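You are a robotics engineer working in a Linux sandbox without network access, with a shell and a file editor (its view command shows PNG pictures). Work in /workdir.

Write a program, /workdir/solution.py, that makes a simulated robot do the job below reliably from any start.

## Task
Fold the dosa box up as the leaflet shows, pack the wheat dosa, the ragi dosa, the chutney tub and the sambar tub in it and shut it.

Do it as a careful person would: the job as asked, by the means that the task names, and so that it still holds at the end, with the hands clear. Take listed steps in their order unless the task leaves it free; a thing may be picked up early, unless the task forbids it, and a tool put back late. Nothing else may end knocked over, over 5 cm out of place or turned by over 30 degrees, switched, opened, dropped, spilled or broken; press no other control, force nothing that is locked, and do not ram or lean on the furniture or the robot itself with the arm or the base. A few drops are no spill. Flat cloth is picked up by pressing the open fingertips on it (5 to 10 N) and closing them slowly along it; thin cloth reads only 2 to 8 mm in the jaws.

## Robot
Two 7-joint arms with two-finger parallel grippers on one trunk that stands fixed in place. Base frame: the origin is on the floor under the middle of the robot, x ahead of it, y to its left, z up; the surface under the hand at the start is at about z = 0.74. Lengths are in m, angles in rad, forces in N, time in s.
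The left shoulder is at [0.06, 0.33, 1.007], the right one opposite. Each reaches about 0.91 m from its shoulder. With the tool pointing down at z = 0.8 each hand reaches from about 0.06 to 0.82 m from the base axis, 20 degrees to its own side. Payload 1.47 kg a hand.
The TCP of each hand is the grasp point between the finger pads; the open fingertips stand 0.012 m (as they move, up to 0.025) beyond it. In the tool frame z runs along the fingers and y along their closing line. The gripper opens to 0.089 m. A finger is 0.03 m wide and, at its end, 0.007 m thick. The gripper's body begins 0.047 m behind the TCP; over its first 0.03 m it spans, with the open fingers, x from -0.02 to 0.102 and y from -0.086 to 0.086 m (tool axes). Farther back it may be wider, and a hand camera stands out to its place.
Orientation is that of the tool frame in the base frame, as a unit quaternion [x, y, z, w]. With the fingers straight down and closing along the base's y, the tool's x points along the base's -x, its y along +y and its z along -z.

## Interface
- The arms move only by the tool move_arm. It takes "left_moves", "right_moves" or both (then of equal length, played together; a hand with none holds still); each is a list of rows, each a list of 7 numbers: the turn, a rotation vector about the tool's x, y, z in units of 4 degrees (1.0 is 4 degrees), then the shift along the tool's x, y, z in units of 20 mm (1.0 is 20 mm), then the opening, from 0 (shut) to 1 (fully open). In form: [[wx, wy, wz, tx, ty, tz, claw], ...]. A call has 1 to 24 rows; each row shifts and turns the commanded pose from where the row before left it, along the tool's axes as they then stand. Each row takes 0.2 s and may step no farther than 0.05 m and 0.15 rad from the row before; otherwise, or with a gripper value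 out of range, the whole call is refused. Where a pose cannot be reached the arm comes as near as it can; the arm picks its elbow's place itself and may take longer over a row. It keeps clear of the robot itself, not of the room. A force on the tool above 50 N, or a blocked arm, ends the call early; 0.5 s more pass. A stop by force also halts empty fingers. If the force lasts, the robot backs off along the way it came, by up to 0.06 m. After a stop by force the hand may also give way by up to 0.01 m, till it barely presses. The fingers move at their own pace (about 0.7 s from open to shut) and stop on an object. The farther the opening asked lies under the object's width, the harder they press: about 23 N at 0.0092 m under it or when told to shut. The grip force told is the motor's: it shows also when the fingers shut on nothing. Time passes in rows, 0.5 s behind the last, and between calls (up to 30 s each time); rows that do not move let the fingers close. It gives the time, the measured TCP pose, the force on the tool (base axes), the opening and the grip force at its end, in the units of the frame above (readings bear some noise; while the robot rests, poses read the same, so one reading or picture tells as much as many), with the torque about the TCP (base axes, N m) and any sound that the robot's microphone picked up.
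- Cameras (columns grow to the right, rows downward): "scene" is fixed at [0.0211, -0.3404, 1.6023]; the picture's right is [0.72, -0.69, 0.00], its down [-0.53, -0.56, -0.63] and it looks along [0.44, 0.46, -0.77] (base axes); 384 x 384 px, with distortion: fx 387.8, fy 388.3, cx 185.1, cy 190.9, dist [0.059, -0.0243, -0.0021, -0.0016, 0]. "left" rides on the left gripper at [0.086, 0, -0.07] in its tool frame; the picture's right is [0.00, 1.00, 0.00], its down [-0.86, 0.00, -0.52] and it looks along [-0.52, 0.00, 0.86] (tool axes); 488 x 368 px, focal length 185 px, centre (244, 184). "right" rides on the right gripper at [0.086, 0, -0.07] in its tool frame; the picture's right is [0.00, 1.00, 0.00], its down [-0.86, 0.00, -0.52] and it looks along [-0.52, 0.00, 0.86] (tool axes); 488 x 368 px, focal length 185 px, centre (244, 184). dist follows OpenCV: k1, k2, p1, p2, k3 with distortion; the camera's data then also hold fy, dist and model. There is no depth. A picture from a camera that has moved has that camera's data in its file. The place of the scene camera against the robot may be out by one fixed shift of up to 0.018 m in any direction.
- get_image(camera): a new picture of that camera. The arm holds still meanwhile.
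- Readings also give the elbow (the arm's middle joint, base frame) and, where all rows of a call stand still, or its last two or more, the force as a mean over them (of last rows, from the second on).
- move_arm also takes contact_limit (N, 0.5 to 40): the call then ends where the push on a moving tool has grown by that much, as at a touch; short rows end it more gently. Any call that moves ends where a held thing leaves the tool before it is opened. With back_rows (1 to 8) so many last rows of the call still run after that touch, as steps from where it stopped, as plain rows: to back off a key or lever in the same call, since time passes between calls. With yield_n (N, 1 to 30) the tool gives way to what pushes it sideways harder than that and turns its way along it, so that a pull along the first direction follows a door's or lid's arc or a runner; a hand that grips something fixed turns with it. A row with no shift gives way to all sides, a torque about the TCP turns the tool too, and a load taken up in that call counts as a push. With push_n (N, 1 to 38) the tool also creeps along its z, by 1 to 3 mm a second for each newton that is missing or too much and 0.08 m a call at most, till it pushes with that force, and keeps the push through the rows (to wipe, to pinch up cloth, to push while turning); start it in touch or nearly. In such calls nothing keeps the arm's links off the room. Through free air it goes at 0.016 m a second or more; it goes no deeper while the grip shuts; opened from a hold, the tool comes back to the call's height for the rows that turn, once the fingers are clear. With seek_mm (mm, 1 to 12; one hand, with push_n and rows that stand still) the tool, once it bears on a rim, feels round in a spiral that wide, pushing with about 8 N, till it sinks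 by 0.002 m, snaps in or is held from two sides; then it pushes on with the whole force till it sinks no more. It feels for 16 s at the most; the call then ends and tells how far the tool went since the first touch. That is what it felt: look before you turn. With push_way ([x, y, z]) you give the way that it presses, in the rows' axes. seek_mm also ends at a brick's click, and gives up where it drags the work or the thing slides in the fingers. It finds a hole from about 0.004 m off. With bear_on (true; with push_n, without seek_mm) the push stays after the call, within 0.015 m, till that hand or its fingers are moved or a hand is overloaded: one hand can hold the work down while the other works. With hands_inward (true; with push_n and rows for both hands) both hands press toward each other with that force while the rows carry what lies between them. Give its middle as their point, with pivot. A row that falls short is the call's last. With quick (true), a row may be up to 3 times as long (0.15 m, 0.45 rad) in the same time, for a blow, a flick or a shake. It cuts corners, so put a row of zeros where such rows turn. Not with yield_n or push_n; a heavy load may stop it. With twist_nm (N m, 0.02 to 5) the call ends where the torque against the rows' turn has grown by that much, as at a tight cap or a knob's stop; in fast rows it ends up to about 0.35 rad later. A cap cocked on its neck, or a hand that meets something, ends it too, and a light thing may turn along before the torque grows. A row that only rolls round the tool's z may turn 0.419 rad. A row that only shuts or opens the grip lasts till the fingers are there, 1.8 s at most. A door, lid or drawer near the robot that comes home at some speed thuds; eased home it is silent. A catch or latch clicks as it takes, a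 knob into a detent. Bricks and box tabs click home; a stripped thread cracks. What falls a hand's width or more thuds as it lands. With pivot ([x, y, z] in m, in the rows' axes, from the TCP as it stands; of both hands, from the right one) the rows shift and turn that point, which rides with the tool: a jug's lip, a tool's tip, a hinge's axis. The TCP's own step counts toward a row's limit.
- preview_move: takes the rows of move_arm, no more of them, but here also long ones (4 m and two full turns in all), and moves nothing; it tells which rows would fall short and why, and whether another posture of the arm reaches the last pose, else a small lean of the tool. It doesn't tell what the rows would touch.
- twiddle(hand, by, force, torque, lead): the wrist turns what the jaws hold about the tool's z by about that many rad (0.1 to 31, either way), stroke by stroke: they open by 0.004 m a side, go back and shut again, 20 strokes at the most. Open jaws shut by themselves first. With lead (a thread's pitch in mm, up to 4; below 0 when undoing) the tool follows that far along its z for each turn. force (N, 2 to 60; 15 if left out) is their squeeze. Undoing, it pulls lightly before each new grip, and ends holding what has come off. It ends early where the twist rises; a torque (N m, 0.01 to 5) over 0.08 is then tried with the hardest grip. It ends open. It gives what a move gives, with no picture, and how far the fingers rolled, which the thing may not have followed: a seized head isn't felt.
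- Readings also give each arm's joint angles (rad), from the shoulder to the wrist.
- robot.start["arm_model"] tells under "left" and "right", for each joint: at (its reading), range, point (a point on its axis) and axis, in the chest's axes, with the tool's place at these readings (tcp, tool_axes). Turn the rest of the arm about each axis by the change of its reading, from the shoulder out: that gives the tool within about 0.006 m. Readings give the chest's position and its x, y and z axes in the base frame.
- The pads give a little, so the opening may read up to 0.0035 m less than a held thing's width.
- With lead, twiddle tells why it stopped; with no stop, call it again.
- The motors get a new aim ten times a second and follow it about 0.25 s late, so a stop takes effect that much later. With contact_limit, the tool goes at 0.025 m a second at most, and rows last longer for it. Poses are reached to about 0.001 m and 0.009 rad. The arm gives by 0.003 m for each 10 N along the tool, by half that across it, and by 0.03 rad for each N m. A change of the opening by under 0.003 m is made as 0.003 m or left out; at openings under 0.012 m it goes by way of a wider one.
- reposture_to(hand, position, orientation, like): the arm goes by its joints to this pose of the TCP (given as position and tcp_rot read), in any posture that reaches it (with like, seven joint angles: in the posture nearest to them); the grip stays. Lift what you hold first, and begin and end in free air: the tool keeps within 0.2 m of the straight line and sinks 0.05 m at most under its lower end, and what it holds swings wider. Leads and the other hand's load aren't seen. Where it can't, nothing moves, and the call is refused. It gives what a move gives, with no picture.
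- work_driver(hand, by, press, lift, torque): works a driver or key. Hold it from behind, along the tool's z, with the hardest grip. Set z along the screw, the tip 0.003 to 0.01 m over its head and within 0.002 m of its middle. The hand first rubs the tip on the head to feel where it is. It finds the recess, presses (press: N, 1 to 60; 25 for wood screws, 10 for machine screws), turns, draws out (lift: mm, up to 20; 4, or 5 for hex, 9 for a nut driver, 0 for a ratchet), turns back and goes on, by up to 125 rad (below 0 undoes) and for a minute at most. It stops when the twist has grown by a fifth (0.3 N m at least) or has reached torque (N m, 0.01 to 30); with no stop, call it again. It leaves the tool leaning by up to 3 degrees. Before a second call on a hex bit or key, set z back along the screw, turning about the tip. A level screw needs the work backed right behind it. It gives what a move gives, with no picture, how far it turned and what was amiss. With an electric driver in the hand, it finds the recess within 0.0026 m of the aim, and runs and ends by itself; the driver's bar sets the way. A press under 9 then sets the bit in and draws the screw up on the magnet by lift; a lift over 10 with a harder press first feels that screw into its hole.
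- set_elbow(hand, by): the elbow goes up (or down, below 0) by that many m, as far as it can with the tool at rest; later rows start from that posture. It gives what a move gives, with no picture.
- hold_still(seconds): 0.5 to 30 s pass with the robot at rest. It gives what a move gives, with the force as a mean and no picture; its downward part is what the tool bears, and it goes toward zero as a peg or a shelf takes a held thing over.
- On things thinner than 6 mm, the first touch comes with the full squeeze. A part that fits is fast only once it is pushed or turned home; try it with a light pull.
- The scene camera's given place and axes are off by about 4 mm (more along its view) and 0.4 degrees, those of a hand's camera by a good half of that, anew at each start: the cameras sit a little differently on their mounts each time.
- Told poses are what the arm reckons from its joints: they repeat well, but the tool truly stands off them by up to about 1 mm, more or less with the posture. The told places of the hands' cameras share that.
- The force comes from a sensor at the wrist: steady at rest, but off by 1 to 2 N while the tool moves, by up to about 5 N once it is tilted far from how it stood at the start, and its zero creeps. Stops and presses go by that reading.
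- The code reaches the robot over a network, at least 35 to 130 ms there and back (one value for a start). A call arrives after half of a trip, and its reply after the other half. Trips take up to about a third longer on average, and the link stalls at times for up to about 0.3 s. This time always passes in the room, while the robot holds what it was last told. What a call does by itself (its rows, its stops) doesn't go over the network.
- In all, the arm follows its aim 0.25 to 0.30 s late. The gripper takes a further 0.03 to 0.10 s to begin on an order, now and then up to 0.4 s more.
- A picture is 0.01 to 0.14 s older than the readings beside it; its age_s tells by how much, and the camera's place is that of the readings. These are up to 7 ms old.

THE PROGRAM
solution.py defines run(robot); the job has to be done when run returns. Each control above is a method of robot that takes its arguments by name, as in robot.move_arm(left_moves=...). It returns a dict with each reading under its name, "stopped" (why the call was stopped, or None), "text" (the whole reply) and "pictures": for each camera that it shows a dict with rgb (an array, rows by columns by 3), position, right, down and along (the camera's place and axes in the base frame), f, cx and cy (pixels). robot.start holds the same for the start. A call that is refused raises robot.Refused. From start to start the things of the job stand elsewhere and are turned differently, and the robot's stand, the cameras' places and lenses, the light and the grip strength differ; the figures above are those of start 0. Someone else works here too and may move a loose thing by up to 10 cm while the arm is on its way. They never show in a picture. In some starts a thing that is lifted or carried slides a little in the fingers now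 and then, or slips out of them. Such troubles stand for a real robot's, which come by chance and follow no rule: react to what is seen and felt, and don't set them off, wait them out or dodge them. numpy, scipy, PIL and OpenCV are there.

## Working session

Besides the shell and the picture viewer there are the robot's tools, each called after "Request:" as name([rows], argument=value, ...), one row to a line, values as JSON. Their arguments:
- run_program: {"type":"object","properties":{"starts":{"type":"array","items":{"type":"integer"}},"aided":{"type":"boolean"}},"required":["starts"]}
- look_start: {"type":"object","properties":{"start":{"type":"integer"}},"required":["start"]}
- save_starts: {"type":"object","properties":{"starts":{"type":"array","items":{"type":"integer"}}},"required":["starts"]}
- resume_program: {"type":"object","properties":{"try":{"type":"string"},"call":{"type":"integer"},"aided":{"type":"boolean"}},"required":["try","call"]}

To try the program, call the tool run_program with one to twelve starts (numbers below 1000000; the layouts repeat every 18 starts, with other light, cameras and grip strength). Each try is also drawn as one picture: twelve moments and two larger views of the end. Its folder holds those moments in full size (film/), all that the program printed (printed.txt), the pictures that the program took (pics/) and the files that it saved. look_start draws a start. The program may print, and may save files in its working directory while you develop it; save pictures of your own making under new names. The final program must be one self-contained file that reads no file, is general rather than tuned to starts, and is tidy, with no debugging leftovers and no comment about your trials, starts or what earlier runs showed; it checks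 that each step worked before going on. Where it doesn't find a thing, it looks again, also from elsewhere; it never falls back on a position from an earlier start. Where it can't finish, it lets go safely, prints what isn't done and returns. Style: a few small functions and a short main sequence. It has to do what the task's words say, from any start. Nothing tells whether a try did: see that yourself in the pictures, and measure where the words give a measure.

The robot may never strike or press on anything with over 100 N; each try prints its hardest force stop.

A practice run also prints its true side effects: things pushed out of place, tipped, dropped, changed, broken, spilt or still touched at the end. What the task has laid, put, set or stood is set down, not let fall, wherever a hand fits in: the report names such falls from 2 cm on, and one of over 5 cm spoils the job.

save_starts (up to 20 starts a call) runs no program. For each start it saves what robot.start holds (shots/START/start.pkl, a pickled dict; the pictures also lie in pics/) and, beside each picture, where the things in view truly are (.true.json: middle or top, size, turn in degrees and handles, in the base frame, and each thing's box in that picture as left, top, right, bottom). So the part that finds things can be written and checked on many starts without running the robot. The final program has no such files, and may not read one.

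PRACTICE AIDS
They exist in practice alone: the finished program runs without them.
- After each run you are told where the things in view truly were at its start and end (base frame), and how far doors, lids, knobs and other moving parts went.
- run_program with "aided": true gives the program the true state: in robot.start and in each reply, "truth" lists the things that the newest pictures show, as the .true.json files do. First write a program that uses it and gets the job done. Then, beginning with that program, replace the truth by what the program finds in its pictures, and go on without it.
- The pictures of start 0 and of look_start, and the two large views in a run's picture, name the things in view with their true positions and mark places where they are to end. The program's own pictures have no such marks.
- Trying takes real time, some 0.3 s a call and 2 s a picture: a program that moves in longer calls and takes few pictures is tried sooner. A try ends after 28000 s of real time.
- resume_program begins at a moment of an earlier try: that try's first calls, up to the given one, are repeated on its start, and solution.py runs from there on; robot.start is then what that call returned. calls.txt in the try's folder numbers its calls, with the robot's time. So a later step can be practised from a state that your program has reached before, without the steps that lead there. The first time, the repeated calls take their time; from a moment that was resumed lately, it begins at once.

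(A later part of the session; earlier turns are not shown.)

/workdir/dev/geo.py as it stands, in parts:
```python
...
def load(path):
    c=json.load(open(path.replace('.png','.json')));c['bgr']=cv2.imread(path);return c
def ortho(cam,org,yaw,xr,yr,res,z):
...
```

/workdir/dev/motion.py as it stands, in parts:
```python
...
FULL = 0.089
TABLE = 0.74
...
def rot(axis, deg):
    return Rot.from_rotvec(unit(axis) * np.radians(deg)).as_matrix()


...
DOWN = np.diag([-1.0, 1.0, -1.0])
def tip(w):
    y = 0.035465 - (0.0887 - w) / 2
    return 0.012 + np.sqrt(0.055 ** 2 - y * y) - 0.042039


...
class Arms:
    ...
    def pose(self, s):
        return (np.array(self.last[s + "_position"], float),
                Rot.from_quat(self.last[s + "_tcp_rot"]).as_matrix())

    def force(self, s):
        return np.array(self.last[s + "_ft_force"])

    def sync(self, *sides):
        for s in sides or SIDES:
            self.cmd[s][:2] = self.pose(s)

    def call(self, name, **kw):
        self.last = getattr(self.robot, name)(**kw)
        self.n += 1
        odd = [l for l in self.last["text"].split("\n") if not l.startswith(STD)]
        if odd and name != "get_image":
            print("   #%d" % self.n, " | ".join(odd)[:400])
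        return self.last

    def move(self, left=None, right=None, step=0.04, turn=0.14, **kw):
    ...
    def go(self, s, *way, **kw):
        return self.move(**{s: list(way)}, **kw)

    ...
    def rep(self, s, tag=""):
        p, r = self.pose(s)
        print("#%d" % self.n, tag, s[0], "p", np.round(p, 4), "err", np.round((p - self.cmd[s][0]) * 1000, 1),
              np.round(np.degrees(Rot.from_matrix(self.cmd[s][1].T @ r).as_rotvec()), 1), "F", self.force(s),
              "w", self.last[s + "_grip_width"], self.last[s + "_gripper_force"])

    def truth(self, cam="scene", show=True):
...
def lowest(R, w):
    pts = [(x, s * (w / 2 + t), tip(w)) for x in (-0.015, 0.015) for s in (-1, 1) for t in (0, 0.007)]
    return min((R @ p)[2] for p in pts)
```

```bash
cd /workdir && ls runs/004_start0/pics runs/004_start0/film | tr '\n' ' ' && python3 -c "
import cv2,glob,numpy as np
fs=sorted(glob.glob('runs/004_start0/pics/*_scene.png'))[1:]
cv2.imwrite('/tmp/a.png',np.hstack([cv2.resize(cv2.imread(f)[60:280,70:290],None,fx=3,fy=3,interpolation=cv2.INTER_CUBIC) for f in (fs[0],fs[-1])]))"
```

```text
runs/004_start0/film: 00_0s.png 01_7s.png 02_19s.png 03_25s.png 04_31s.png 05_36s.png 06_48s.png 07_53s.png 08_59s.png 09_61s.png 10_66s.png 11_66s.png  runs/004_start0/pics: 000_left.json 000_left.png 000_right.json 000_right.png 000_scene.json 000_scene.png 046_scene.json 046_scene.png 049_scene.json 049_scene.png 052_scene.json 052_scene.png 
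```

View /tmp/a.png

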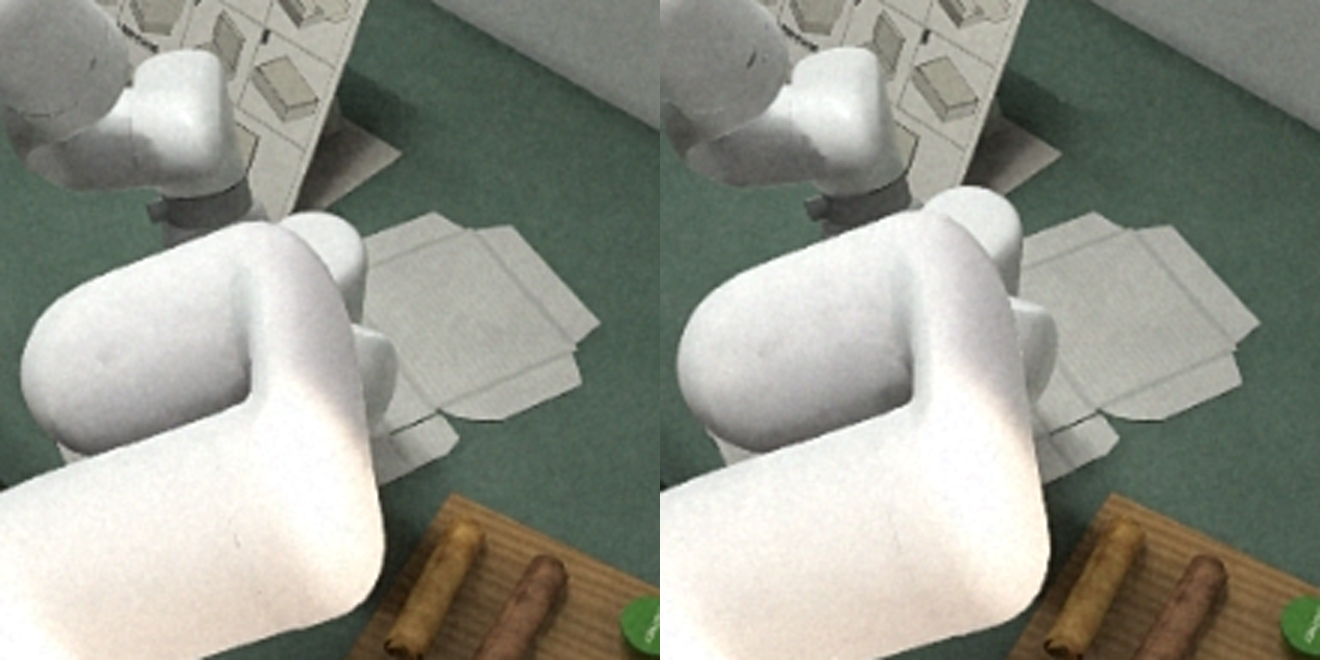

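```bash
cd /workdir && cat > dev/t4.py <<'EOF'

def run(robot):
    A = Arms(robot)
    T = A.truth(None)
    c = np.array(T['dosa box']['centre']); B = rot(Z, T['dosa box']['yaw'] + 90)
    P = lambda u, v, z: np.array([c[0], c[1], TABLE]) + B @ [u, v, z]
    def both(tag):
        l, r = A.pose('left')[0], A.pose('right')[0]
        print(tag, 'L', np.round(B.T @ (l - P(0,0,0)) * 1000, 1), np.round(B.T @ A.force('left'), 1), 'R', np.round(B.T @ (r - P(0,0,0)) * 1000, 1), np.round(B.T @ A.force('right'), 1))
    A.go('left', ([0.42, 0.3, 0.95], rot(Z, 90) @ DOWN, 0))
    R = rot(B @ X, -12) @ B @ rot(Z, 270) @ DOWN
    p = P(0, 0.05, 0.003 - lowest(R, 0.06))
    A.go('left', (p + 0.1 * Z, rot(Z, 180) @ DOWN), (p + 0.06 * Z, R, 0.06), (p + 0.005 * Z,))
    A.go('left', (p - 0.008 * Z,), step=0.001, contact_limit=3)
    A.go('left', (A.cmd['left'][0] - 0.008 * Z,), (), ()); A.rep('left', 'hold')
    w = FULL
    R = rot(B @ X, 5) @ B @ DOWN
    F = lambda v, z, R: P(0, v, z) - R @ [0, -w / 2, tip(w)]
    A.go('right', (F(-0.158, 0.06, R), R, w), (F(-0.158, 0.006, R),))
    A.go('right', (F(-0.158, -0.006, R),), step=0.001, contact_limit=3)
    z0 = (A.pose('right')[0] - F(-0.158, 0, R))[2] + 0.0003
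    A.go('right', (F(-0.158, z0, R),), (F(-0.151, z0, R),), (), ()); both('pre')
    for v in (-0.150, -0.149, -0.148, -0.147):
        A.go('right', (F(v, z0, R),), (), ()); both('push %.3f' % v)
    A.call('hold_still', seconds=3); both('wait')
    A.truth('right')
    v0 = -0.147
    L = 0.0485
    def arc(t):
        r = np.radians(t)
        return (F(v0 + L * (1 - np.cos(r)), z0 + L * np.sin(r), R),)
    for t in (3, 6, 10, 15, 20, 30, 45):
        A.go('right', arc(t), (), ()); both('arc %d' % t)
        if t in (6, 15, 30, 45): A.truth('right')
EOF
cat dev/motion.py dev/t4.py > solution.py
```

```text
(no output)
```

Request:
run_program(starts=[0], aided=true)

```text
start 0: the program ran to its end; ended at 35 s after 24 calls; force stops 0; side effects: dosa box is still touched; dosa box right side is still touched; picture: runs/005_start0/film.png
truly, at the start (base frame, m): dosa box middle [0.447, 0.21, 0.741], turned -105.0 degrees; wheat dosa middle [0.412, -0.051, 0.765], turned -161.0 degrees; dosa box inside top [0.448, 0.209, 0.743], turned -105.0 degrees; ragi dosa middle [0.431, -0.118, 0.765], turned -166.0 degrees; chutney tub middle [0.501, -0.195, 0.767], turned -164.0 degrees; sambar tub middle [0.414, -0.221, 0.767], turned -164.0 degrees; dosa box left back ear middle [0.586, 0.302, 0.741], turned to 0.0 degrees (shut 90.0, open 0.0); dosa box back wall middle [0.554, 0.181, 0.741], turned to -0.0 degrees (shut 90.0, open 0.0); dosa box left lid wing middle [0.688, 0.264, 0.741], turned to 0.0 degrees (shut 90.0, open 0.0); dosa box lid middle [0.656, 0.154, 0.741], turned to 0.0 degrees (shut 90.0, open 0.0); dosa box left side middle [0.479, 0.331, 0.741], turned to 0.0 degrees (shut 90.0, open 0.0); parts board middle [0.438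, -0.141, 0.745], turned -164.0 degrees; dosa box right back ear middle [0.521, 0.06, 0.741], turned to 0.0 degrees (shut 90.0, open 0.0); dosa box lid flap middle [0.753, 0.127, 0.741], turned to 0.0 degrees (shut 90.0, open 0.0); dosa box right lid wing middle [0.629, 0.041, 0.741], turned to 0.0 degrees (shut 90.0, open 0.0); dosa box right side middle [0.414, 0.088, 0.741], turned to 0.0 degrees (shut 90.0, open 0.0)
truly, at the end (base frame, m): dosa box middle [0.451, 0.217, 0.75], turned -105.0 degrees; wheat dosa middle [0.412, -0.051, 0.765], turned -161.0 degrees; dosa box inside top [0.452, 0.217, 0.751], turned -105.0 degrees; ragi dosa middle [0.431, -0.118, 0.765], turned -166.0 degrees; chutney tub middle [0.501, -0.195, 0.767], turned -164.0 degrees; sambar tub middle [0.414, -0.221, 0.767], turned -164.0 degrees; dosa box right side middle [0.418, 0.098, 0.766], turned to 13.9 degrees (shut 90.0, open 0.0); dosa box left side middle [0.483, 0.338, 0.741], turned to 4.7 degrees (shut 90.0, open 0.0); dosa box right back ear middle [0.525, 0.069, 0.766], turned to 0.0 degrees (shut 90.0, open 0.0); dosa box right front ear middle [0.31, 0.127, 0.766], turned to 0.0 degrees (shut 90.0, open 0.0); dosa box back wall middle [0.558, 0.188, 0.75], turned to 1.4 degrees (shut 90.0, open 0.0); dosa box front wall middle [0.344, 0.246, 0.75], turned to 0.6 degrees (shut 90.0, open 0.0); dosa box left back ear middle [0.59, 0.309, 0.742], turned to 0.1 degrees (shut 90.0, open 0.0); dosa box inner wall middle [0.291, 0.26, 0.751], turned to -0.0 degrees (shut 90.0, open 0.0); dosa box lid middle [0.66, 0.161, 0.753], turned to 0.0 degrees (shut 90.0, open 0.0); dosa box right lid wing middle [0.633, 0.049, 0.763], turned to 0.0 degrees (shut 90.0, open 0.0)
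truly, parts that move: dosa box left back ear turns from 90 (shut) to 0 (open) degrees: 0 at the start, 0 to 0.1 on the way, 0.1 at the end; dosa box back wall turns from 90 (shut) to 0 (open) degrees: -0 at the start, -0 to 1.4 on the way, 1.4 at the end; dosa box left lid wing turns from 90 (shut) to 0 (open) degrees: 0 at the start, 0 to 0 on the way, 0 at the end; dosa box lid turns from 90 (shut) to 0 (open) degrees: 0 at the start, 0 to 0 on the way, 0 at the end; dosa box left side turns from 90 (shut) to 0 (open) degrees: 0 at the start, 0 to 4.7 on the way, 4.7 at the end; dosa box right back ear turns from 90 (shut) to 0 (open) degrees: 0 at the start, 0 to 0 on the way, 0 at the end; dosa box lid flap turns from 90 (shut) to 0 (open) degrees: 0 at the start, 0 to 0 on the way, 0 at the end; dosa box right lid wing turns from 90 (shut) to 0 (open) degrees: 0 at the start, 0 to 0 on the way, 0 at the end
   truth ([0.447, 0.21, 0.741], -105.0, 0) {}
#4 hold l p [0.4609 0.2568 0.7654] err [ 1.  -0.6  6.6] [ 0.3  0.4 -0. ] F [-4.  -2.2 19.2] w 0.0623 5.4
pre L [ 1.4 49.  26.5] [-1.2 -0.6  4. ] R [  -0.  -107.3   16.5] [ 0.1 -0.3  0.2]
push -0.150 L [ 1.4 49.  26.5] [-1.1 -0.6  3.7] R [   0.5 -106.5   16.6] [ 0.3 -0.1  0.1]
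push -0.149 L [ 1.5 49.3 26.5] [-1.   0.   3.6] R [   0.4 -105.7   16.5] [ 0.7 -2.   0.3]
push -0.148 L [ 1.8 50.1 26.5] [-0.4  0.7  3.3] R [   0.3 -104.7   16.7] [-0.3 -2.7  0.3]
push -0.147 L [ 1.9 50.4 26.6] [-0.4  1.4  3.2] R [   0.3 -103.9   16.6] [-0.3 -2.6  0.3]
wait L [ 2.  50.4 26.6] [-0.1  1.3  3.3] R [   0.4 -103.8   16.6] [-0.3 -2.8  0.5]
   truth ([0.448, 0.212, 0.741], -105.0, 0) {}
arc 3 L [ 1.9 50.6 26.6] [-0.4  1.5  3.5] R [ 1.000e-01 -1.034e+02  1.890e+01] [ 0.7 -1.9 -0.6]
arc 6 L [ 2.  50.6 26.9] [-0.8  1.4  4.1] R [-1.00e-01 -1.03e+02  2.11e+01] [-0.1 -2.7 -1. ]
   truth ([0.448, 0.212, 0.742], -105.0, 0) {'right side': 2.9}
arc 10 L [ 2.1 50.7 27.2] [-0.4  1.6  4.8] R [ 1.00e-01 -1.03e+02  2.45e+01] [-0.  -3.  -1.2]
arc 15 L [ 2.2 50.7 27.7] [-0.7  1.6  6.1] R [   0.5 -102.8   29.1] [ 0.4 -2.9 -1.2]
   truth ([0.448, 0.212, 0.745], -105.0, 2) {'left side': 1.8, 'right side': 4.6}
arc 20 L [ 2.3 51.  28.1] [-0.8  2.   6.9] R [   0.9 -101.9   32.3] [-0.1 -4.3 -1.4]
arc 30 L [ 3.  51.4 28.6] [-1.  3.  8.] R [   1.6 -100.2   39.1] [ 0.2 -7.  -1.5]
   truth ([0.449, 0.213, 0.748], -105.0, 3) {'back wall': 1.0, 'left side': 3.5, 'right side': 8.7}
arc 45 L [ 3.7 54.  29.6] [-0.5  6.9  9. ] R [  2.2 -93.9  48.9] [ 0.4 -9.3 -0.9]
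   truth ([0.451, 0.217, 0.75], -105.0, 5) {'back wall': 1.4, 'front wall': 0.6, 'left side': 4.7, 'right side': 13.9}
```

```bash
cd /workdir
sed -i 's/for t in (0, 0.007)/for t in (0, 0.005)/' dev/motion.py
cat > dev/t5.py <<'EOF'

def run(robot):
    np.set_printoptions(suppress=True)
    A = Arms(robot)
    T = A.truth(None)
    c = np.array(T['dosa box']['centre']); B = rot(Z, T['dosa box']['yaw'] + 90)
    P = lambda u, v, z: np.array([c[0], c[1], TABLE]) + B @ [u, v, z]
    def both(tag):
        l, r = A.pose('left')[0], A.pose('right')[0]
        print(tag, 'L', np.round(B.T @ A.force('left'), 1), 'R', np.round(B.T @ (r - P(0,0,0)) * 1000, 1), np.round(B.T @ A.force('right'), 1))
    def tr():
        T = A.truth('right', False)
        print('    ', T['dosa box']['centre'], T['dosa box']['tilt'], T['right side']['now'], T.get('right front ear',{}).get('now'))
    A.move(left=[([0.42, 0.3, 0.95], rot(Z, 90) @ DOWN, 0), (None, rot(Z, 180) @ DOWN)], right=[([0.42, -0.1, 0.95], rot(Z, -90) @ DOWN, 0.03), (None, rot(Z, -180) @ DOWN)])
    R = rot(B @ X, -12) @ B @ rot(Z, 270) @ DOWN
    p = P(0, 0.04, 0.003 - lowest(R, 0.06))
    w = 0.03
    RR = B @ rot(Z, 90) @ DOWN
    F = lambda v, z, R=RR: (P(0, v, z) - R @ [-0.015, 0, tip(w)], R, w)
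    A.move(left=[(p + 0.06 * Z, R, 0.06), (p + 0.003 * Z,)], right=[F(-0.156, 0.06), F(-0.156, 0.006)])
    print(A.last['right_joint angles'], A.last['right_elbow'])
    A.go('left', (), (), (), push_n=25, bear_on=True); both('hold')
    A.go('right', F(-0.156, -0.006), step=0.001, contact_limit=3)
    z0 = (A.pose('right')[0] - F(-0.156, 0)[0])[2] + 0.0003
    print('z0', z0)
    A.go('right', F(-0.156, z0)); both('pre')
    A.go('right', F(-0.14, z0), step=0.001, contact_limit=4); both('edge')
    v0 = -0.156 + (A.pose('right')[0] - F(-0.156, 0)[0]) @ B @ Y
    print('v0', v0)
    L = 0.0485
    def arc(t):
        r = np.radians(t)
        return F(v0 + 0.002 + L * (1 - np.cos(r)), z0 + L * np.sin(r))
    for t in (0, 5, 10, 20, 30, 45):
        A.go('right', arc(t), (), ()); both('arc %d' % t)
        if t in (10, 30, 45): tr()
    A.go('right', F(-0.157, 0.036), F(-0.157, 0.006)); tr()
    R2 = rot(B @ X, 25) @ RR
    A.go('right', F(-0.157, 0.015, R2), F(-0.135, 0.015, R2), step=0.005); both('ramp'); tr()
    for v, z in ((-0.115, 0.022), (-0.1045, 0.03), (-0.092, 0.032), (-0.078, 0.026)):
        A.go('right', F(v, z, R2), (), (), step=0.005); both('push'); tr()
        A.go('right', F(-0.135, 0.025, R2), step=0.01); tr()
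    A.call('hold_still', seconds=20); tr()
EOF
cat dev/motion.py dev/t5.py > solution.py
```

```text
(no output)
```

Request:
run_program(starts=[0], aided=true)

```text
start 0: the program ran to its end; ended at 64 s after 37 calls; force stops 0; side effects: dosa box is still touched; picture: runs/006_start0/film.png
truly, at the start (base frame, m): dosa box middle [0.447, 0.21, 0.741], turned -105.0 degrees; wheat dosa middle [0.412, -0.051, 0.765], turned -161.0 degrees; dosa box inside top [0.448, 0.209, 0.743], turned -105.0 degrees; ragi dosa middle [0.431, -0.118, 0.765], turned -166.0 degrees; chutney tub middle [0.501, -0.195, 0.767], turned -164.0 degrees; sambar tub middle [0.414, -0.221, 0.767], turned -164.0 degrees; dosa box left back ear middle [0.586, 0.302, 0.741], turned to 0.0 degrees (shut 90.0, open 0.0); dosa box back wall middle [0.554, 0.181, 0.741], turned to -0.0 degrees (shut 90.0, open 0.0); dosa box left lid wing middle [0.688, 0.264, 0.741], turned to 0.0 degrees (shut 90.0, open 0.0); dosa box lid middle [0.656, 0.154, 0.741], turned to 0.0 degrees (shut 90.0, open 0.0); dosa box left side middle [0.479, 0.331, 0.741], turned to 0.0 degrees (shut 90.0, open 0.0); parts board middle [0.438, -0.141, 0.745], turned -164.0 degrees; dosa box right back ear middle [0.521, 0.06, 0.741], turned to 0.0 degrees (shut 90.0, open 0.0); dosa box lid flap middle [0.753, 0.127, 0.741], turned to 0.0 degrees (shut 90.0, open 0.0); dosa box right lid wing middle [0.629, 0.041, 0.741], turned to 0.0 degrees (shut 90.0, open 0.0); dosa box right side middle [0.414, 0.088, 0.741], turned to 0.0 degrees (shut 90.0, open 0.0)
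truly, at the end (base frame, m): dosa box middle [0.448, 0.209, 0.741], turned -105.0 degrees; wheat dosa middle [0.412, -0.051, 0.765], turned -161.0 degrees; dosa box inside top [0.449, 0.209, 0.743], turned -105.0 degrees; sambar tub middle [0.414, -0.221, 0.767], turned -164.0 degrees; dosa box right side middle [0.415, 0.088, 0.741], turned to 0.0 degrees (shut 90.0, open 0.0); dosa box left side middle [0.48, 0.331, 0.741], turned to 0.0 degrees (shut 90.0, open 0.0); dosa box back wall middle [0.555, 0.181, 0.741], turned to 0.0 degrees (shut 90.0, open 0.0); dosa box front wall middle [0.341, 0.238, 0.742], turned to 0.0 degrees (shut 90.0, open 0.0); dosa box right back ear middle [0.521, 0.06, 0.741], turned to 0.0 degrees (shut 90.0, open 0.0); dosa box right front ear middle [0.306, 0.117, 0.742], turned to -0.0 degrees (shut 90.0, open 0.0); dosa box left back ear middle [0.587, 0.302, 0.741], turned to 0.0 degrees (shut 90.0, open 0.0); dosa box left front ear middle [0.371, 0.36, 0.742], turned to 0.0 degrees (shut 90.0, open 0.0); dosa box wall top middle [0.314, 0.245, 0.742], turned to -0.0 degrees (shut 90.0, open 0.0); dosa box inner wall middle [0.288, 0.252, 0.742], turned to -0.0 degrees (shut 90.0, open 0.0); parts board middle [0.438, -0.141, 0.745], turned -164.0 degrees; dosa box lid middle [0.656, 0.153, 0.742], turned to -0.0 degrees (shut 90.0, open 0.0)
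truly, parts that move: dosa box left back ear turns from 90 (shut) to 0 (open) degrees: 0 at the start, 0 to 0 on the way, 0 at the end; dosa box back wall turns from 90 (shut) to 0 (open) degrees: -0 at the start, -0 to -0 on the way, 0 at the end; dosa box left lid wing turns from 90 (shut) to 0 (open) degrees: 0 at the start, 0 to 0 on the way, 0 at the end; dosa box lid turns from 90 (shut) to 0 (open) degrees: 0 at the start, 0 to 0 on the way, -0 at the end; dosa box left side turns from 90 (shut) to 0 (open) degrees: 0 at the start, 0 to 0 on the way, 0 at the end; dosa box right back ear turns from 90 (shut) to 0 (open) degrees: 0 at the start, 0 to 0 on the way, 0 at the end; dosa box lid flap turns from 90 (shut) to 0 (open) degrees: 0 at the start, 0 to 0 on the way, 0 at the end; dosa box right lid wing turns from 90 (shut) to 0 (open) degrees: 0 at the start, 0 to 0 on the way, 0 at the end
   truth ([0.447, 0.21, 0.741], -105.0, 0) {}
[1.239, 0.473, -0.417, 2.082, 0.316, 0.646, 2.445] [0.1371, -0.1698, 1.2461]
hold L [-5.2  1.2 24.2] R [  -0.1 -171.2   30.5] [0.2 0.1 0.1]
z0 0.0007799954810738027
pre L [-5.6  1.  25.4] R [   0.1 -170.7   25.4] [ 0.  -0.1  0.2]
edge L [-5.6  0.9 25.7] R [   0.1 -168.2   25.2] [-0.1 -0.  -0.2]
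v0 -0.153195693329423
arc 0 L [-5.5  0.7 25.7] R [   0.6 -166.6   25.8] [0.  0.  0.2]
arc 5 L [-5.8  0.7 25.8] R [   0.6 -166.    29.8] [ 0.2 -0.  -0.2]
arc 10 L [-5.5  0.9 25.6] R [   0.3 -165.7   34.2] [ 0.3  0.1 -0.2]
     [0.447, 0.21, 0.741] 0 0.0 0.0
arc 20 L [-5.6  1.  25.6] R [   0.  -162.8   42.3] [ 0.2 -0.3  0. ]
arc 30 L [-5.5  0.9 25.4] R [   0.3 -160.    49.8] [ 0.4  0.  -0.2]
     [0.447, 0.21, 0.741] 0 0.0 0.0
arc 45 L [-5.6  0.7 25.4] R [   0.  -151.6   59.7] [ 0.2 -0.3 -0.2]
     [0.447, 0.21, 0.741] 0 0.0 0.0
     [0.447, 0.21, 0.741] 0 0.0 0.0
ramp L [-5.5  0.7 25.7] R [   0.5 -158.6   30.5] [ 0.1 -0.3  1. ]
     [0.447, 0.21, 0.741] 0 0.0 0.0
push L [-5.3  0.8 25.5] R [   0.  -139.1   37.6] [ 0.1 -0.7  0.9]
     [0.447, 0.21, 0.741] 0 0.0 0.0
     [0.447, 0.21, 0.741] 0 0.0 0.0
push L [-5.3  0.5 25.3] R [   0.  -128.    45.7] [ 0.2 -0.6  1. ]
     [0.447, 0.209, 0.741] 0 0.0 0.0
     [0.447, 0.209, 0.741] 0 0.0 0.0
push L [-5.3  0.8 25.4] R [  -0.1 -114.6   48.5] [-0.1 -0.7  1.1]
     [0.447, 0.209, 0.741] 0 0.0 0.0
     [0.447, 0.209, 0.741] 0 0.0 0.0
push L [-5.1  0.7 25.3] R [  -0.5 -101.5   42.1] [ 0.1 -0.5  1. ]
     [0.447, 0.209, 0.741] 0 0.0 -0.0
     [0.447, 0.209, 0.741] 0 0.0 -0.0
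     [0.448, 0.209, 0.741] 0 0.0 -0.0
```

```bash
cd /workdir && python3 - <<'EOF'
s=open('dev/t5.py').read()
a=s.index("    A.go('right', F(-0.14, z0), step=0.001")
b=s.index("    A.go('right', F(-0.157, 0.036)")
s=s[:a]+'''    t0 = time.time()
    A.go('right', F(-0.151, z0)); both('near')
    A.go('right', (), (), (), push_n=6, push_way=[-1, 0, 0]); both('edge'); print(A.last['text'].split(chr(10))[-2:])
    v0 = -0.156 + (A.pose('right')[0] - F(-0.156, 0)[0]) @ B @ Y
    print('v0', v0)
    L = 0.0485
    def arc(t):
        r = np.radians(t)
        return F(v0 + L * (1 - np.cos(r)), z0 + L * np.sin(r))
    A.cmd['right'][0] = arc(0)[0]
    for t in (5, 10, 20, 30, 45):
        A.go('right', arc(t), (), (), step=0.003, push_n=6, push_way=[-1, 0, 0]); both('arc %d' % t)
        if t in (10, 30, 45): tr()
    A.sync('right')
'''+s[b:]+"    print(time.time() - t0)\n"
open('dev/t5.py','w').write(s)
EOF
cat dev/motion.py dev/t5.py > solution.py
```

```text
(no output)
```

Request:
run_program(starts=[0], aided=true)

```text
start 0: the program crashed; ended at 24 s after 15 calls; force stops 0; side effects: dosa box is still touched; picture: runs/007_start0/film.png
truly, at the start (base frame, m): dosa box middle [0.447, 0.21, 0.741], turned -105.0 degrees; wheat dosa middle [0.412, -0.051, 0.765], turned -161.0 degrees; dosa box inside top [0.448, 0.209, 0.743], turned -105.0 degrees; ragi dosa middle [0.431, -0.118, 0.765], turned -166.0 degrees; chutney tub middle [0.501, -0.195, 0.767], turned -164.0 degrees; sambar tub middle [0.414, -0.221, 0.767], turned -164.0 degrees; dosa box left back ear middle [0.586, 0.302, 0.741], turned to 0.0 degrees (shut 90.0, open 0.0); dosa box back wall middle [0.554, 0.181, 0.741], turned to -0.0 degrees (shut 90.0, open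 0.0); dosa box left lid wing middle [0.688, 0.264, 0.741], turned to 0.0 degrees (shut 90.0, open 0.0); dosa box lid middle [0.656, 0.154, 0.741], turned to 0.0 degrees (shut 90.0, open 0.0); dosa box left side middle [0.479, 0.331, 0.741], turned to 0.0 degrees (shut 90.0, open 0.0); parts board middle [0.438, -0.141, 0.745], turned -164.0 degrees; dosa box right back ear middle [0.521, 0.06, 0.741], turned to 0.0 degrees (shut 90.0, open 0.0); dosa box lid flap middle [0.753, 0.127, 0.741], turned to 0.0 degrees (shut 90.0, open 0.0); dosa box right lid wing middle [0.629, 0.041, 0.741], turned to 0.0 degrees (shut 90.0, open 0.0); dosa box right side middle [0.414, 0.088, 0.741], turned to 0.0 degrees (shut 90.0, open 0.0)
truly, at the end (base frame, m): dosa box middle [0.447, 0.21, 0.741], turned -105.0 degrees; wheat dosa middle [0.412, -0.051, 0.765], turned -161.0 degrees; dosa box inside top [0.449, 0.209, 0.743], turned -105.0 degrees; ragi dosa middle [0.431, -0.118, 0.765], turned -166.0 degrees; chutney tub middle [0.501, -0.195, 0.767], turned -164.0 degrees; sambar tub middle [0.414, -0.221, 0.767], turned -164.0 degrees; dosa box right side middle [0.414, 0.088, 0.742], turned to 0.0 degrees (shut 90.0, open 0.0); dosa box left side middle [0.479, 0.331, 0.742], turned to 0.0 degrees (shut 90.0, open 0.0); dosa box back wall middle [0.554, 0.181, 0.742], turned to 0.0 degrees (shut 90.0, open 0.0); dosa box front wall middle [0.34, 0.238, 0.742], turned to 0.0 degrees (shut 90.0, open 0.0); dosa box right back ear middle [0.521, 0.06, 0.742], turned to 0.0 degrees (shut 90.0, open 0.0); dosa box right front ear middle [0.306, 0.117, 0.742], turned to 0.0 degrees (shut 90.0, open 0.0); dosa box left back ear middle [0.586, 0.302, 0.742], turned to 0.0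 degrees (shut 90.0, open 0.0); dosa box left front ear middle [0.371, 0.36, 0.742], turned to 0.0 degrees (shut 90.0, open 0.0); dosa box wall top middle [0.313, 0.245, 0.742], turned to -0.0 degrees (shut 90.0, open 0.0); dosa box inner wall middle [0.288, 0.252, 0.742], turned to -0.0 degrees (shut 90.0, open 0.0)
truly, parts that move: dosa box left back ear turns from 90 (shut) to 0 (open) degrees: 0 at the start, 0 to 0 on the way, 0 at the end; dosa box back wall turns from 90 (shut) to 0 (open) degrees: -0 at the start, -0 to -0 on the way, 0 at the end; dosa box left lid wing turns from 90 (shut) to 0 (open) degrees: 0 at the start, 0 to 0 on the way, 0 at the end; dosa box lid turns from 90 (shut) to 0 (open) degrees: 0 at the start, 0 to 0 on the way, 0 at the end; dosa box left side turns from 90 (shut) to 0 (open) degrees: 0 at the start, 0 to 0 on the way, 0 at the end; dosa box right back ear turns from 90 (shut) to 0 (open) degrees: 0 at the start, 0 to 0 on the way, 0 at the end; dosa box lid flap turns from 90 (shut) to 0 (open) degrees: 0 at the start, 0 to 0 on the way, 0 at the end; dosa box right lid wing turns from 90 (shut) to 0 (open) degrees: 0 at the start, 0 to 0 on the way, 0 at the end
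   truth ([0.447, 0.21, 0.741], -105.0, 0) {}
[1.239, 0.473, -0.417, 2.082, 0.316, 0.646, 2.445] [0.1371, -0.1698, 1.2461]
hold L [-5.2  1.2 24.2] R [  -0.1 -171.2   30.5] [0.2 0.1 0.1]
z0 0.0007799954810738027
pre L [-5.6  1.  25.4] R [   0.1 -170.7   25.4] [ 0.  -0.1  0.2]
near L [-5.5  1.  25.6] R [   1.  -166.    25.1] [ 0.5 -0.1  0.1]
edge L [-5.4  0.9 25.2] R [   0.8 -164.4   25.4] [-1.3 -8.   3.6]
['chest position: [-0.0006, -0.0002, 1.0069]', 'chest axes: [[1.0, 0.0, 0.0006], [0.0, 1.0, 0.0003], [-0.0006, -0.0003, 1.0]]']
v0 -0.14940084246524724
arc 5 L [-5.6  1.1 25.6] R [   0.9 -164.    27.5] [-0.2 -5.8 -0.4]
arc 10 L [-5.5  1.2 25.7] R [   0.5 -163.8   30.8] [ 0.9 -5.7 -2. ]
     [0.447, 0.21, 0.741] 0 6.3 0.0
arc 20 L [-5.4  0.9 25.5] R [  -0.  -156.8   41.8] [ 0.1 -0.1 -0.2]
arc 30 L [-5.4  1.1 25.3] R [   0.5 -140.5   49.3] [ 0.4 -0.3 -0.1]
     [0.447, 0.21, 0.741] 0 0.0 0.0
arc 45 L [-5.4  0.9 25.1] R [   0.3 -115.4   59.8] [0.4 0.1 0.1]
     [0.447, 0.21, 0.741] 0 0.0 0.0
Traceback (most recent call last):
  File "solution.py", line 166, in run
    A.sync('right')
    ~~~~~~^^^^^^^^^
  File "solution.py", line 50, in sync
    self.cmd[s][:2] = self.pose(s)
                      ~~~~~~~~~^^^
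  File "solution.py", line 42, in pose
    return (np.array(self.last[s + "_position"], float),
                     ~~~~~~~~~^^^^^^^^^^^^^^^^^
KeyError: 'right_position'
```

```bash
cd /workdir; head -22 $(ls -d runs/* | tail -1)/printed.txt | cut -c1-300
```

```text
   truth ([0.447, 0.21, 0.741], -105.0, 0) {}
[1.239, 0.473, -0.417, 2.082, 0.316, 0.646, 2.445] [0.1371, -0.1698, 1.2461]
hold L [-5.2  1.2 24.2] R [  -0.1 -171.2   30.5] [0.2 0.1 0.1]
z0 0.0007799954810738027
pre L [-5.6  1.  25.4] R [   0.1 -170.7   25.4] [ 0.  -0.1  0.2]
near L [-5.5  1.  25.6] R [   1.  -166.    25.1] [ 0.5 -0.1  0.1]
edge L [-5.4  0.9 25.2] R [   0.8 -164.4   25.4] [-1.3 -8.   3.6]
['chest position: [-0.0006, -0.0002, 1.0069]', 'chest axes: [[1.0, 0.0, 0.0006], [0.0, 1.0, 0.0003], [-0.0006, -0.0003, 1.0]]']
v0 -0.14940084246524724
arc 5 L [-5.6  1.1 25.6] R [   0.9 -164.    27.5] [-0.2 -5.8 -0.4]
arc 10 L [-5.5  1.2 25.7] R [   0.5 -163.8   30.8] [ 0.9 -5.7 -2. ]
     [0.447, 0.21, 0.741] 0 6.3 0.0
arc 20 L [-5.4  0.9 25.5] R [  -0.  -156.8   41.8] [ 0.1 -0.1 -0.2]
arc 30 L [-5.4  1.1 25.3] R [   0.5 -140.5   49.3] [ 0.4 -0.3 -0.1]
     [0.447, 0.21, 0.741] 0 0.0 0.0
arc 45 L [-5.4  0.9 25.1] R [   0.3 -115.4   59.8] [0.4 0.1 0.1]
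     [0.447, 0.21, 0.741] 0 0.0 0.0
Traceback (most recent call last):
```

```bash
cd /workdir && python3 - <<'EOF'
s=open('dev/motion.py').read()
s=s.replace('''        self.last = getattr(self.robot, name)(**kw)
        self.n += 1
''','''        self.last = {**self.last, **getattr(self.robot, name)(**kw)}
        self.n += 1
''')
open('dev/motion.py','w').write(s)
s=open('dev/t5.py').read()
s=s.replace("push_n=6","push_n=13").replace("push_n=25","push_n=30").replace("(5, 10, 20, 30, 45)","(5, 10, 15, 20, 30, 45)").replace("(10, 30, 45)","(10, 20, 30, 45)")
open('dev/t5.py','w').write(s)
EOF
cat dev/motion.py dev/t5.py > solution.py
```

```text
(no output)
```

Request:
run_program(starts=[0], aided=true)

```text
start 0: the program ran to its end; ended at 68 s after 39 calls; force stops 0; side effects: dosa box is still touched; picture: runs/008_start0/film.png
truly, at the start (base frame, m): dosa box middle [0.447, 0.21, 0.741], turned -105.0 degrees; wheat dosa middle [0.412, -0.051, 0.765], turned -161.0 degrees; dosa box inside top [0.448, 0.209, 0.743], turned -105.0 degrees; ragi dosa middle [0.431, -0.118, 0.765], turned -166.0 degrees; chutney tub middle [0.501, -0.195, 0.767], turned -164.0 degrees; sambar tub middle [0.414, -0.221, 0.767], turned -164.0 degrees; dosa box left back ear middle [0.586, 0.302, 0.741], turned to 0.0 degrees (shut 90.0, open 0.0); dosa box back wall middle [0.554, 0.181, 0.741], turned to -0.0 degrees (shut 90.0, open 0.0); dosa box left lid wing middle [0.688, 0.264, 0.741], turned to 0.0 degrees (shut 90.0, open 0.0); dosa box lid middle [0.656, 0.154, 0.741], turned to 0.0 degrees (shut 90.0, open 0.0); dosa box left side middle [0.479, 0.331, 0.741], turned to 0.0 degrees (shut 90.0, open 0.0); parts board middle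 [0.438, -0.141, 0.745], turned -164.0 degrees; dosa box right back ear middle [0.521, 0.06, 0.741], turned to 0.0 degrees (shut 90.0, open 0.0); dosa box lid flap middle [0.753, 0.127, 0.741], turned to 0.0 degrees (shut 90.0, open 0.0); dosa box right lid wing middle [0.629, 0.041, 0.741], turned to 0.0 degrees (shut 90.0, open 0.0); dosa box right side middle [0.414, 0.088, 0.741], turned to 0.0 degrees (shut 90.0, open 0.0)
truly, at the end (base frame, m): dosa box middle [0.454, 0.222, 0.741], turned -105.0 degrees; wheat dosa middle [0.412, -0.051, 0.765], turned -161.0 degrees; dosa box inside top [0.455, 0.222, 0.743], turned -105.0 degrees; sambar tub middle [0.414, -0.221, 0.767], turned -164.0 degrees; dosa box right side middle [0.422, 0.101, 0.747], turned to 13.5 degrees (shut 90.0, open 0.0); dosa box left side middle [0.486, 0.344, 0.742], turned to 0.0 degrees (shut 90.0, open 0.0); dosa box front wall middle [0.346, 0.25, 0.742], turned to 0.0 degrees (shut 90.0, open 0.0); dosa box back wall middle [0.561, 0.194, 0.741], turned to 0.0 degrees (shut 90.0, open 0.0); dosa box right front ear middle [0.313, 0.13, 0.747], turned to 0.0 degrees (shut 90.0, open 0.0); dosa box right back ear middle [0.528, 0.073, 0.747], turned to 0.0 degrees (shut 90.0, open 0.0); dosa box wall top middle [0.32, 0.257, 0.742], turned to -0.0 degrees (shut 90.0, open 0.0); dosa box left front ear middle [0.377, 0.372, 0.742], turned to 0.1 degrees (shut 90.0, open 0.0); dosa box left back ear middle [0.592, 0.315, 0.742], turned to 0.1 degrees (shut 90.0, open 0.0); dosa box inner wall middle [0.294, 0.264, 0.742], turned to -0.0 degrees (shut 90.0, open 0.0); parts board middle [0.438, -0.141, 0.745], turned -164.0 degrees; dosa box lid middle [0.663, 0.167, 0.741], turned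 to -0.0 degrees (shut 90.0, open 0.0)
truly, parts that move: dosa box left back ear turns from 90 (shut) to 0 (open) degrees: 0 at the start, 0 to 0.1 on the way, 0.1 at the end; dosa box back wall turns from 90 (shut) to 0 (open) degrees: -0 at the start, -0 to -0 on the way, 0 at the end; dosa box left lid wing turns from 90 (shut) to 0 (open) degrees: 0 at the start, 0 to 0 on the way, 0 at the end; dosa box lid turns from 90 (shut) to 0 (open) degrees: 0 at the start, 0 to 0 on the way, -0 at the end; dosa box left side turns from 90 (shut) to 0 (open) degrees: 0 at the start, 0 to 0 on the way, 0 at the end; dosa box right back ear turns from 90 (shut) to 0 (open) degrees: 0 at the start, 0 to 0 on the way, 0 at the end; dosa box lid flap turns from 90 (shut) to 0 (open) degrees: 0 at the start, 0 to 0 on the way, 0 at the end; dosa box right lid wing turns from 90 (shut) to 0 (open) degrees: 0 at the start, 0 to 0 on the way, 0 at the end
   truth ([0.447, 0.21, 0.741], -105.0, 0) {}
[1.239, 0.473, -0.417, 2.082, 0.316, 0.646, 2.445] [0.1371, -0.1698, 1.2461]
hold L [-6.4  0.7 28.8] R [  -0.2 -171.2   30.6] [0.2 0.1 0.1]
z0 0.0007799954810738027
pre L [-6.6  0.2 30.4] R [   0.  -170.9   25.4] [ 0.1 -0.2 -0.1]
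near L [-6.5  0.4 30.2] R [  -0.1 -165.9   25.1] [ 0.1 -0.2 -0.2]
edge L [-6.2  2.8 31. ] R [   1.9 -163.4   25.4] [ -0.8 -12.5   5.7]
['chest position: [-0.0005, -0.0002, 1.0072]', 'chest axes: [[1.0, 0.0, 0.0007], [0.0, 1.0, 0.0004], [-0.0007, -0.0004, 1.0]]']
v0 -0.1483882296282116
arc 5 L [-6.2  2.8 31.3] R [   2.1 -163.    25.8] [  0.  -13.1   0.5]
arc 10 L [-6.6  3.1 31.3] R [   2.2 -162.4   29.8] [  0.8 -11.1  -1. ]
     [0.448, 0.211, 0.741] 0 5.2 0.0
arc 15 L [-6.1  3.1 29.9] R [   2.  -161.7   32.8] [  0.9 -12.8  -1.6]
arc 20 L [-5.7  3.8 29.6] R [   2.6 -160.6   36.2] [  0.7 -12.9  -1.8]
     [0.449, 0.211, 0.741] 0 13.0 0.0
arc 30 L [-5.6  4.  29.7] R [   2.5 -157.6   46. ] [  1.1 -11.7  -0.5]
     [0.449, 0.211, 0.741] 0 25.5 0.0
arc 45 L [-5.6  4.  29.6] R [   2.8 -149.1   58.9] [  0.5 -10.3   3.1]
     [0.449, 0.211, 0.741] 0 44.3 0.0
     [0.449, 0.211, 0.741] 0 17.6 0.0
ramp L [ 0.8 -0.3 10.2] R [  -2.1 -152.1   31.4] [ 0.1 -1.2  1.4]
     [0.454, 0.222, 0.741] 0 11.1 0.0
push L [0.5 0.9 7.5] R [  -2.2 -132.8   38.8] [-0.3 -3.3  2.8]
     [0.454, 0.222, 0.741] 0 8.8 0.0
     [0.454, 0.222, 0.741] 0 13.6 0.0
push L [0.3 0.7 7.7] R [  -2.6 -121.6   46.7] [ 0.3 -0.5  1. ]
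     [0.454, 0.222, 0.741] 0 13.6 0.0
     [0.454, 0.222, 0.741] 0 13.6 0.0
push L [0.4 0.7 7.4] R [  -2.  -108.2   49. ] [ 0.1 -0.6  1.2]
     [0.454, 0.222, 0.741] 0 13.6 0.0
     [0.454, 0.222, 0.741] 0 13.6 0.0
push L [0.4 0.7 7.6] R [ -2.5 -95.3  43.4] [ 0.1 -0.7  0.9]
     [0.454, 0.222, 0.741] 0 13.5 0.0
     [0.454, 0.222, 0.741] 0 13.5 0.0
     [0.454, 0.222, 0.741] 0 13.5 0.0
108.8992805480957
```

```bash
cd /workdir; head -12 $(ls -d runs/* | tail -1)/printed.txt | cut -c1-200
```

```text
   truth ([0.447, 0.21, 0.741], -105.0, 0) {}
[1.239, 0.473, -0.417, 2.082, 0.316, 0.646, 2.445] [0.1371, -0.1698, 1.2461]
hold L [-6.4  0.7 28.8] R [  -0.2 -171.2   30.6] [0.2 0.1 0.1]
z0 0.0007799954810738027
pre L [-6.6  0.2 30.4] R [   0.  -170.9   25.4] [ 0.1 -0.2 -0.1]
near L [-6.5  0.4 30.2] R [  -0.1 -165.9   25.1] [ 0.1 -0.2 -0.2]
edge L [-6.2  2.8 31. ] R [   1.9 -163.4   25.4] [ -0.8 -12.5   5.7]
['chest position: [-0.0005, -0.0002, 1.0072]', 'chest axes: [[1.0, 0.0, 0.0007], [0.0, 1.0, 0.0004], [-0.0007, -0.0004, 1.0]]']
v0 -0.1483882296282116
arc 5 L [-6.2  2.8 31.3] R [   2.1 -163.    25.8] [  0.  -13.1   0.5]
arc 10 L [-6.6  3.1 31.3] R [   2.2 -162.4   29.8] [  0.8 -11.1  -1. ]
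     [0.448, 0.211, 0.741] 0 5.2 0.0
```

```bash
cd /workdir
cd dev && python3 -c "
from geo import *
ims=[]
for i in range(18):
    c=load(f'../shots/{i}/pics/000_scene.png')
    o=ortho(c,[0,0],np.pi/2,(-0.75,1.0),(-1.15,-0.05),0.0036,0.74)
    o=o[::-1,::-1].copy()
    def px(x,y): return (int((1.0-y)/0.0036),int((1.15-x)/0.0036))
    for x in np.arange(0.2,1.01,0.2):
        for y in np.arange(-0.6,0.81,0.2): cv2.circle(o,px(x,y),2,(0,0,255) if abs(y)>0.01 else (255,0,0),-1)
    cv2.putText(o,str(i),(5,25),0,0.9,(0,255,255),2)
    ims.append(o)
cv2.imwrite('/tmp/a.png',np.vstack([np.hstack(ims[r*3:r*3+3]) for r in range(3)]))
cv2.imwrite('/tmp/b.png',np.vstack([np.hstack(ims[9+r*3:9+r*3+3]) for r in range(3)]))
"
```

```text
(no output)
```

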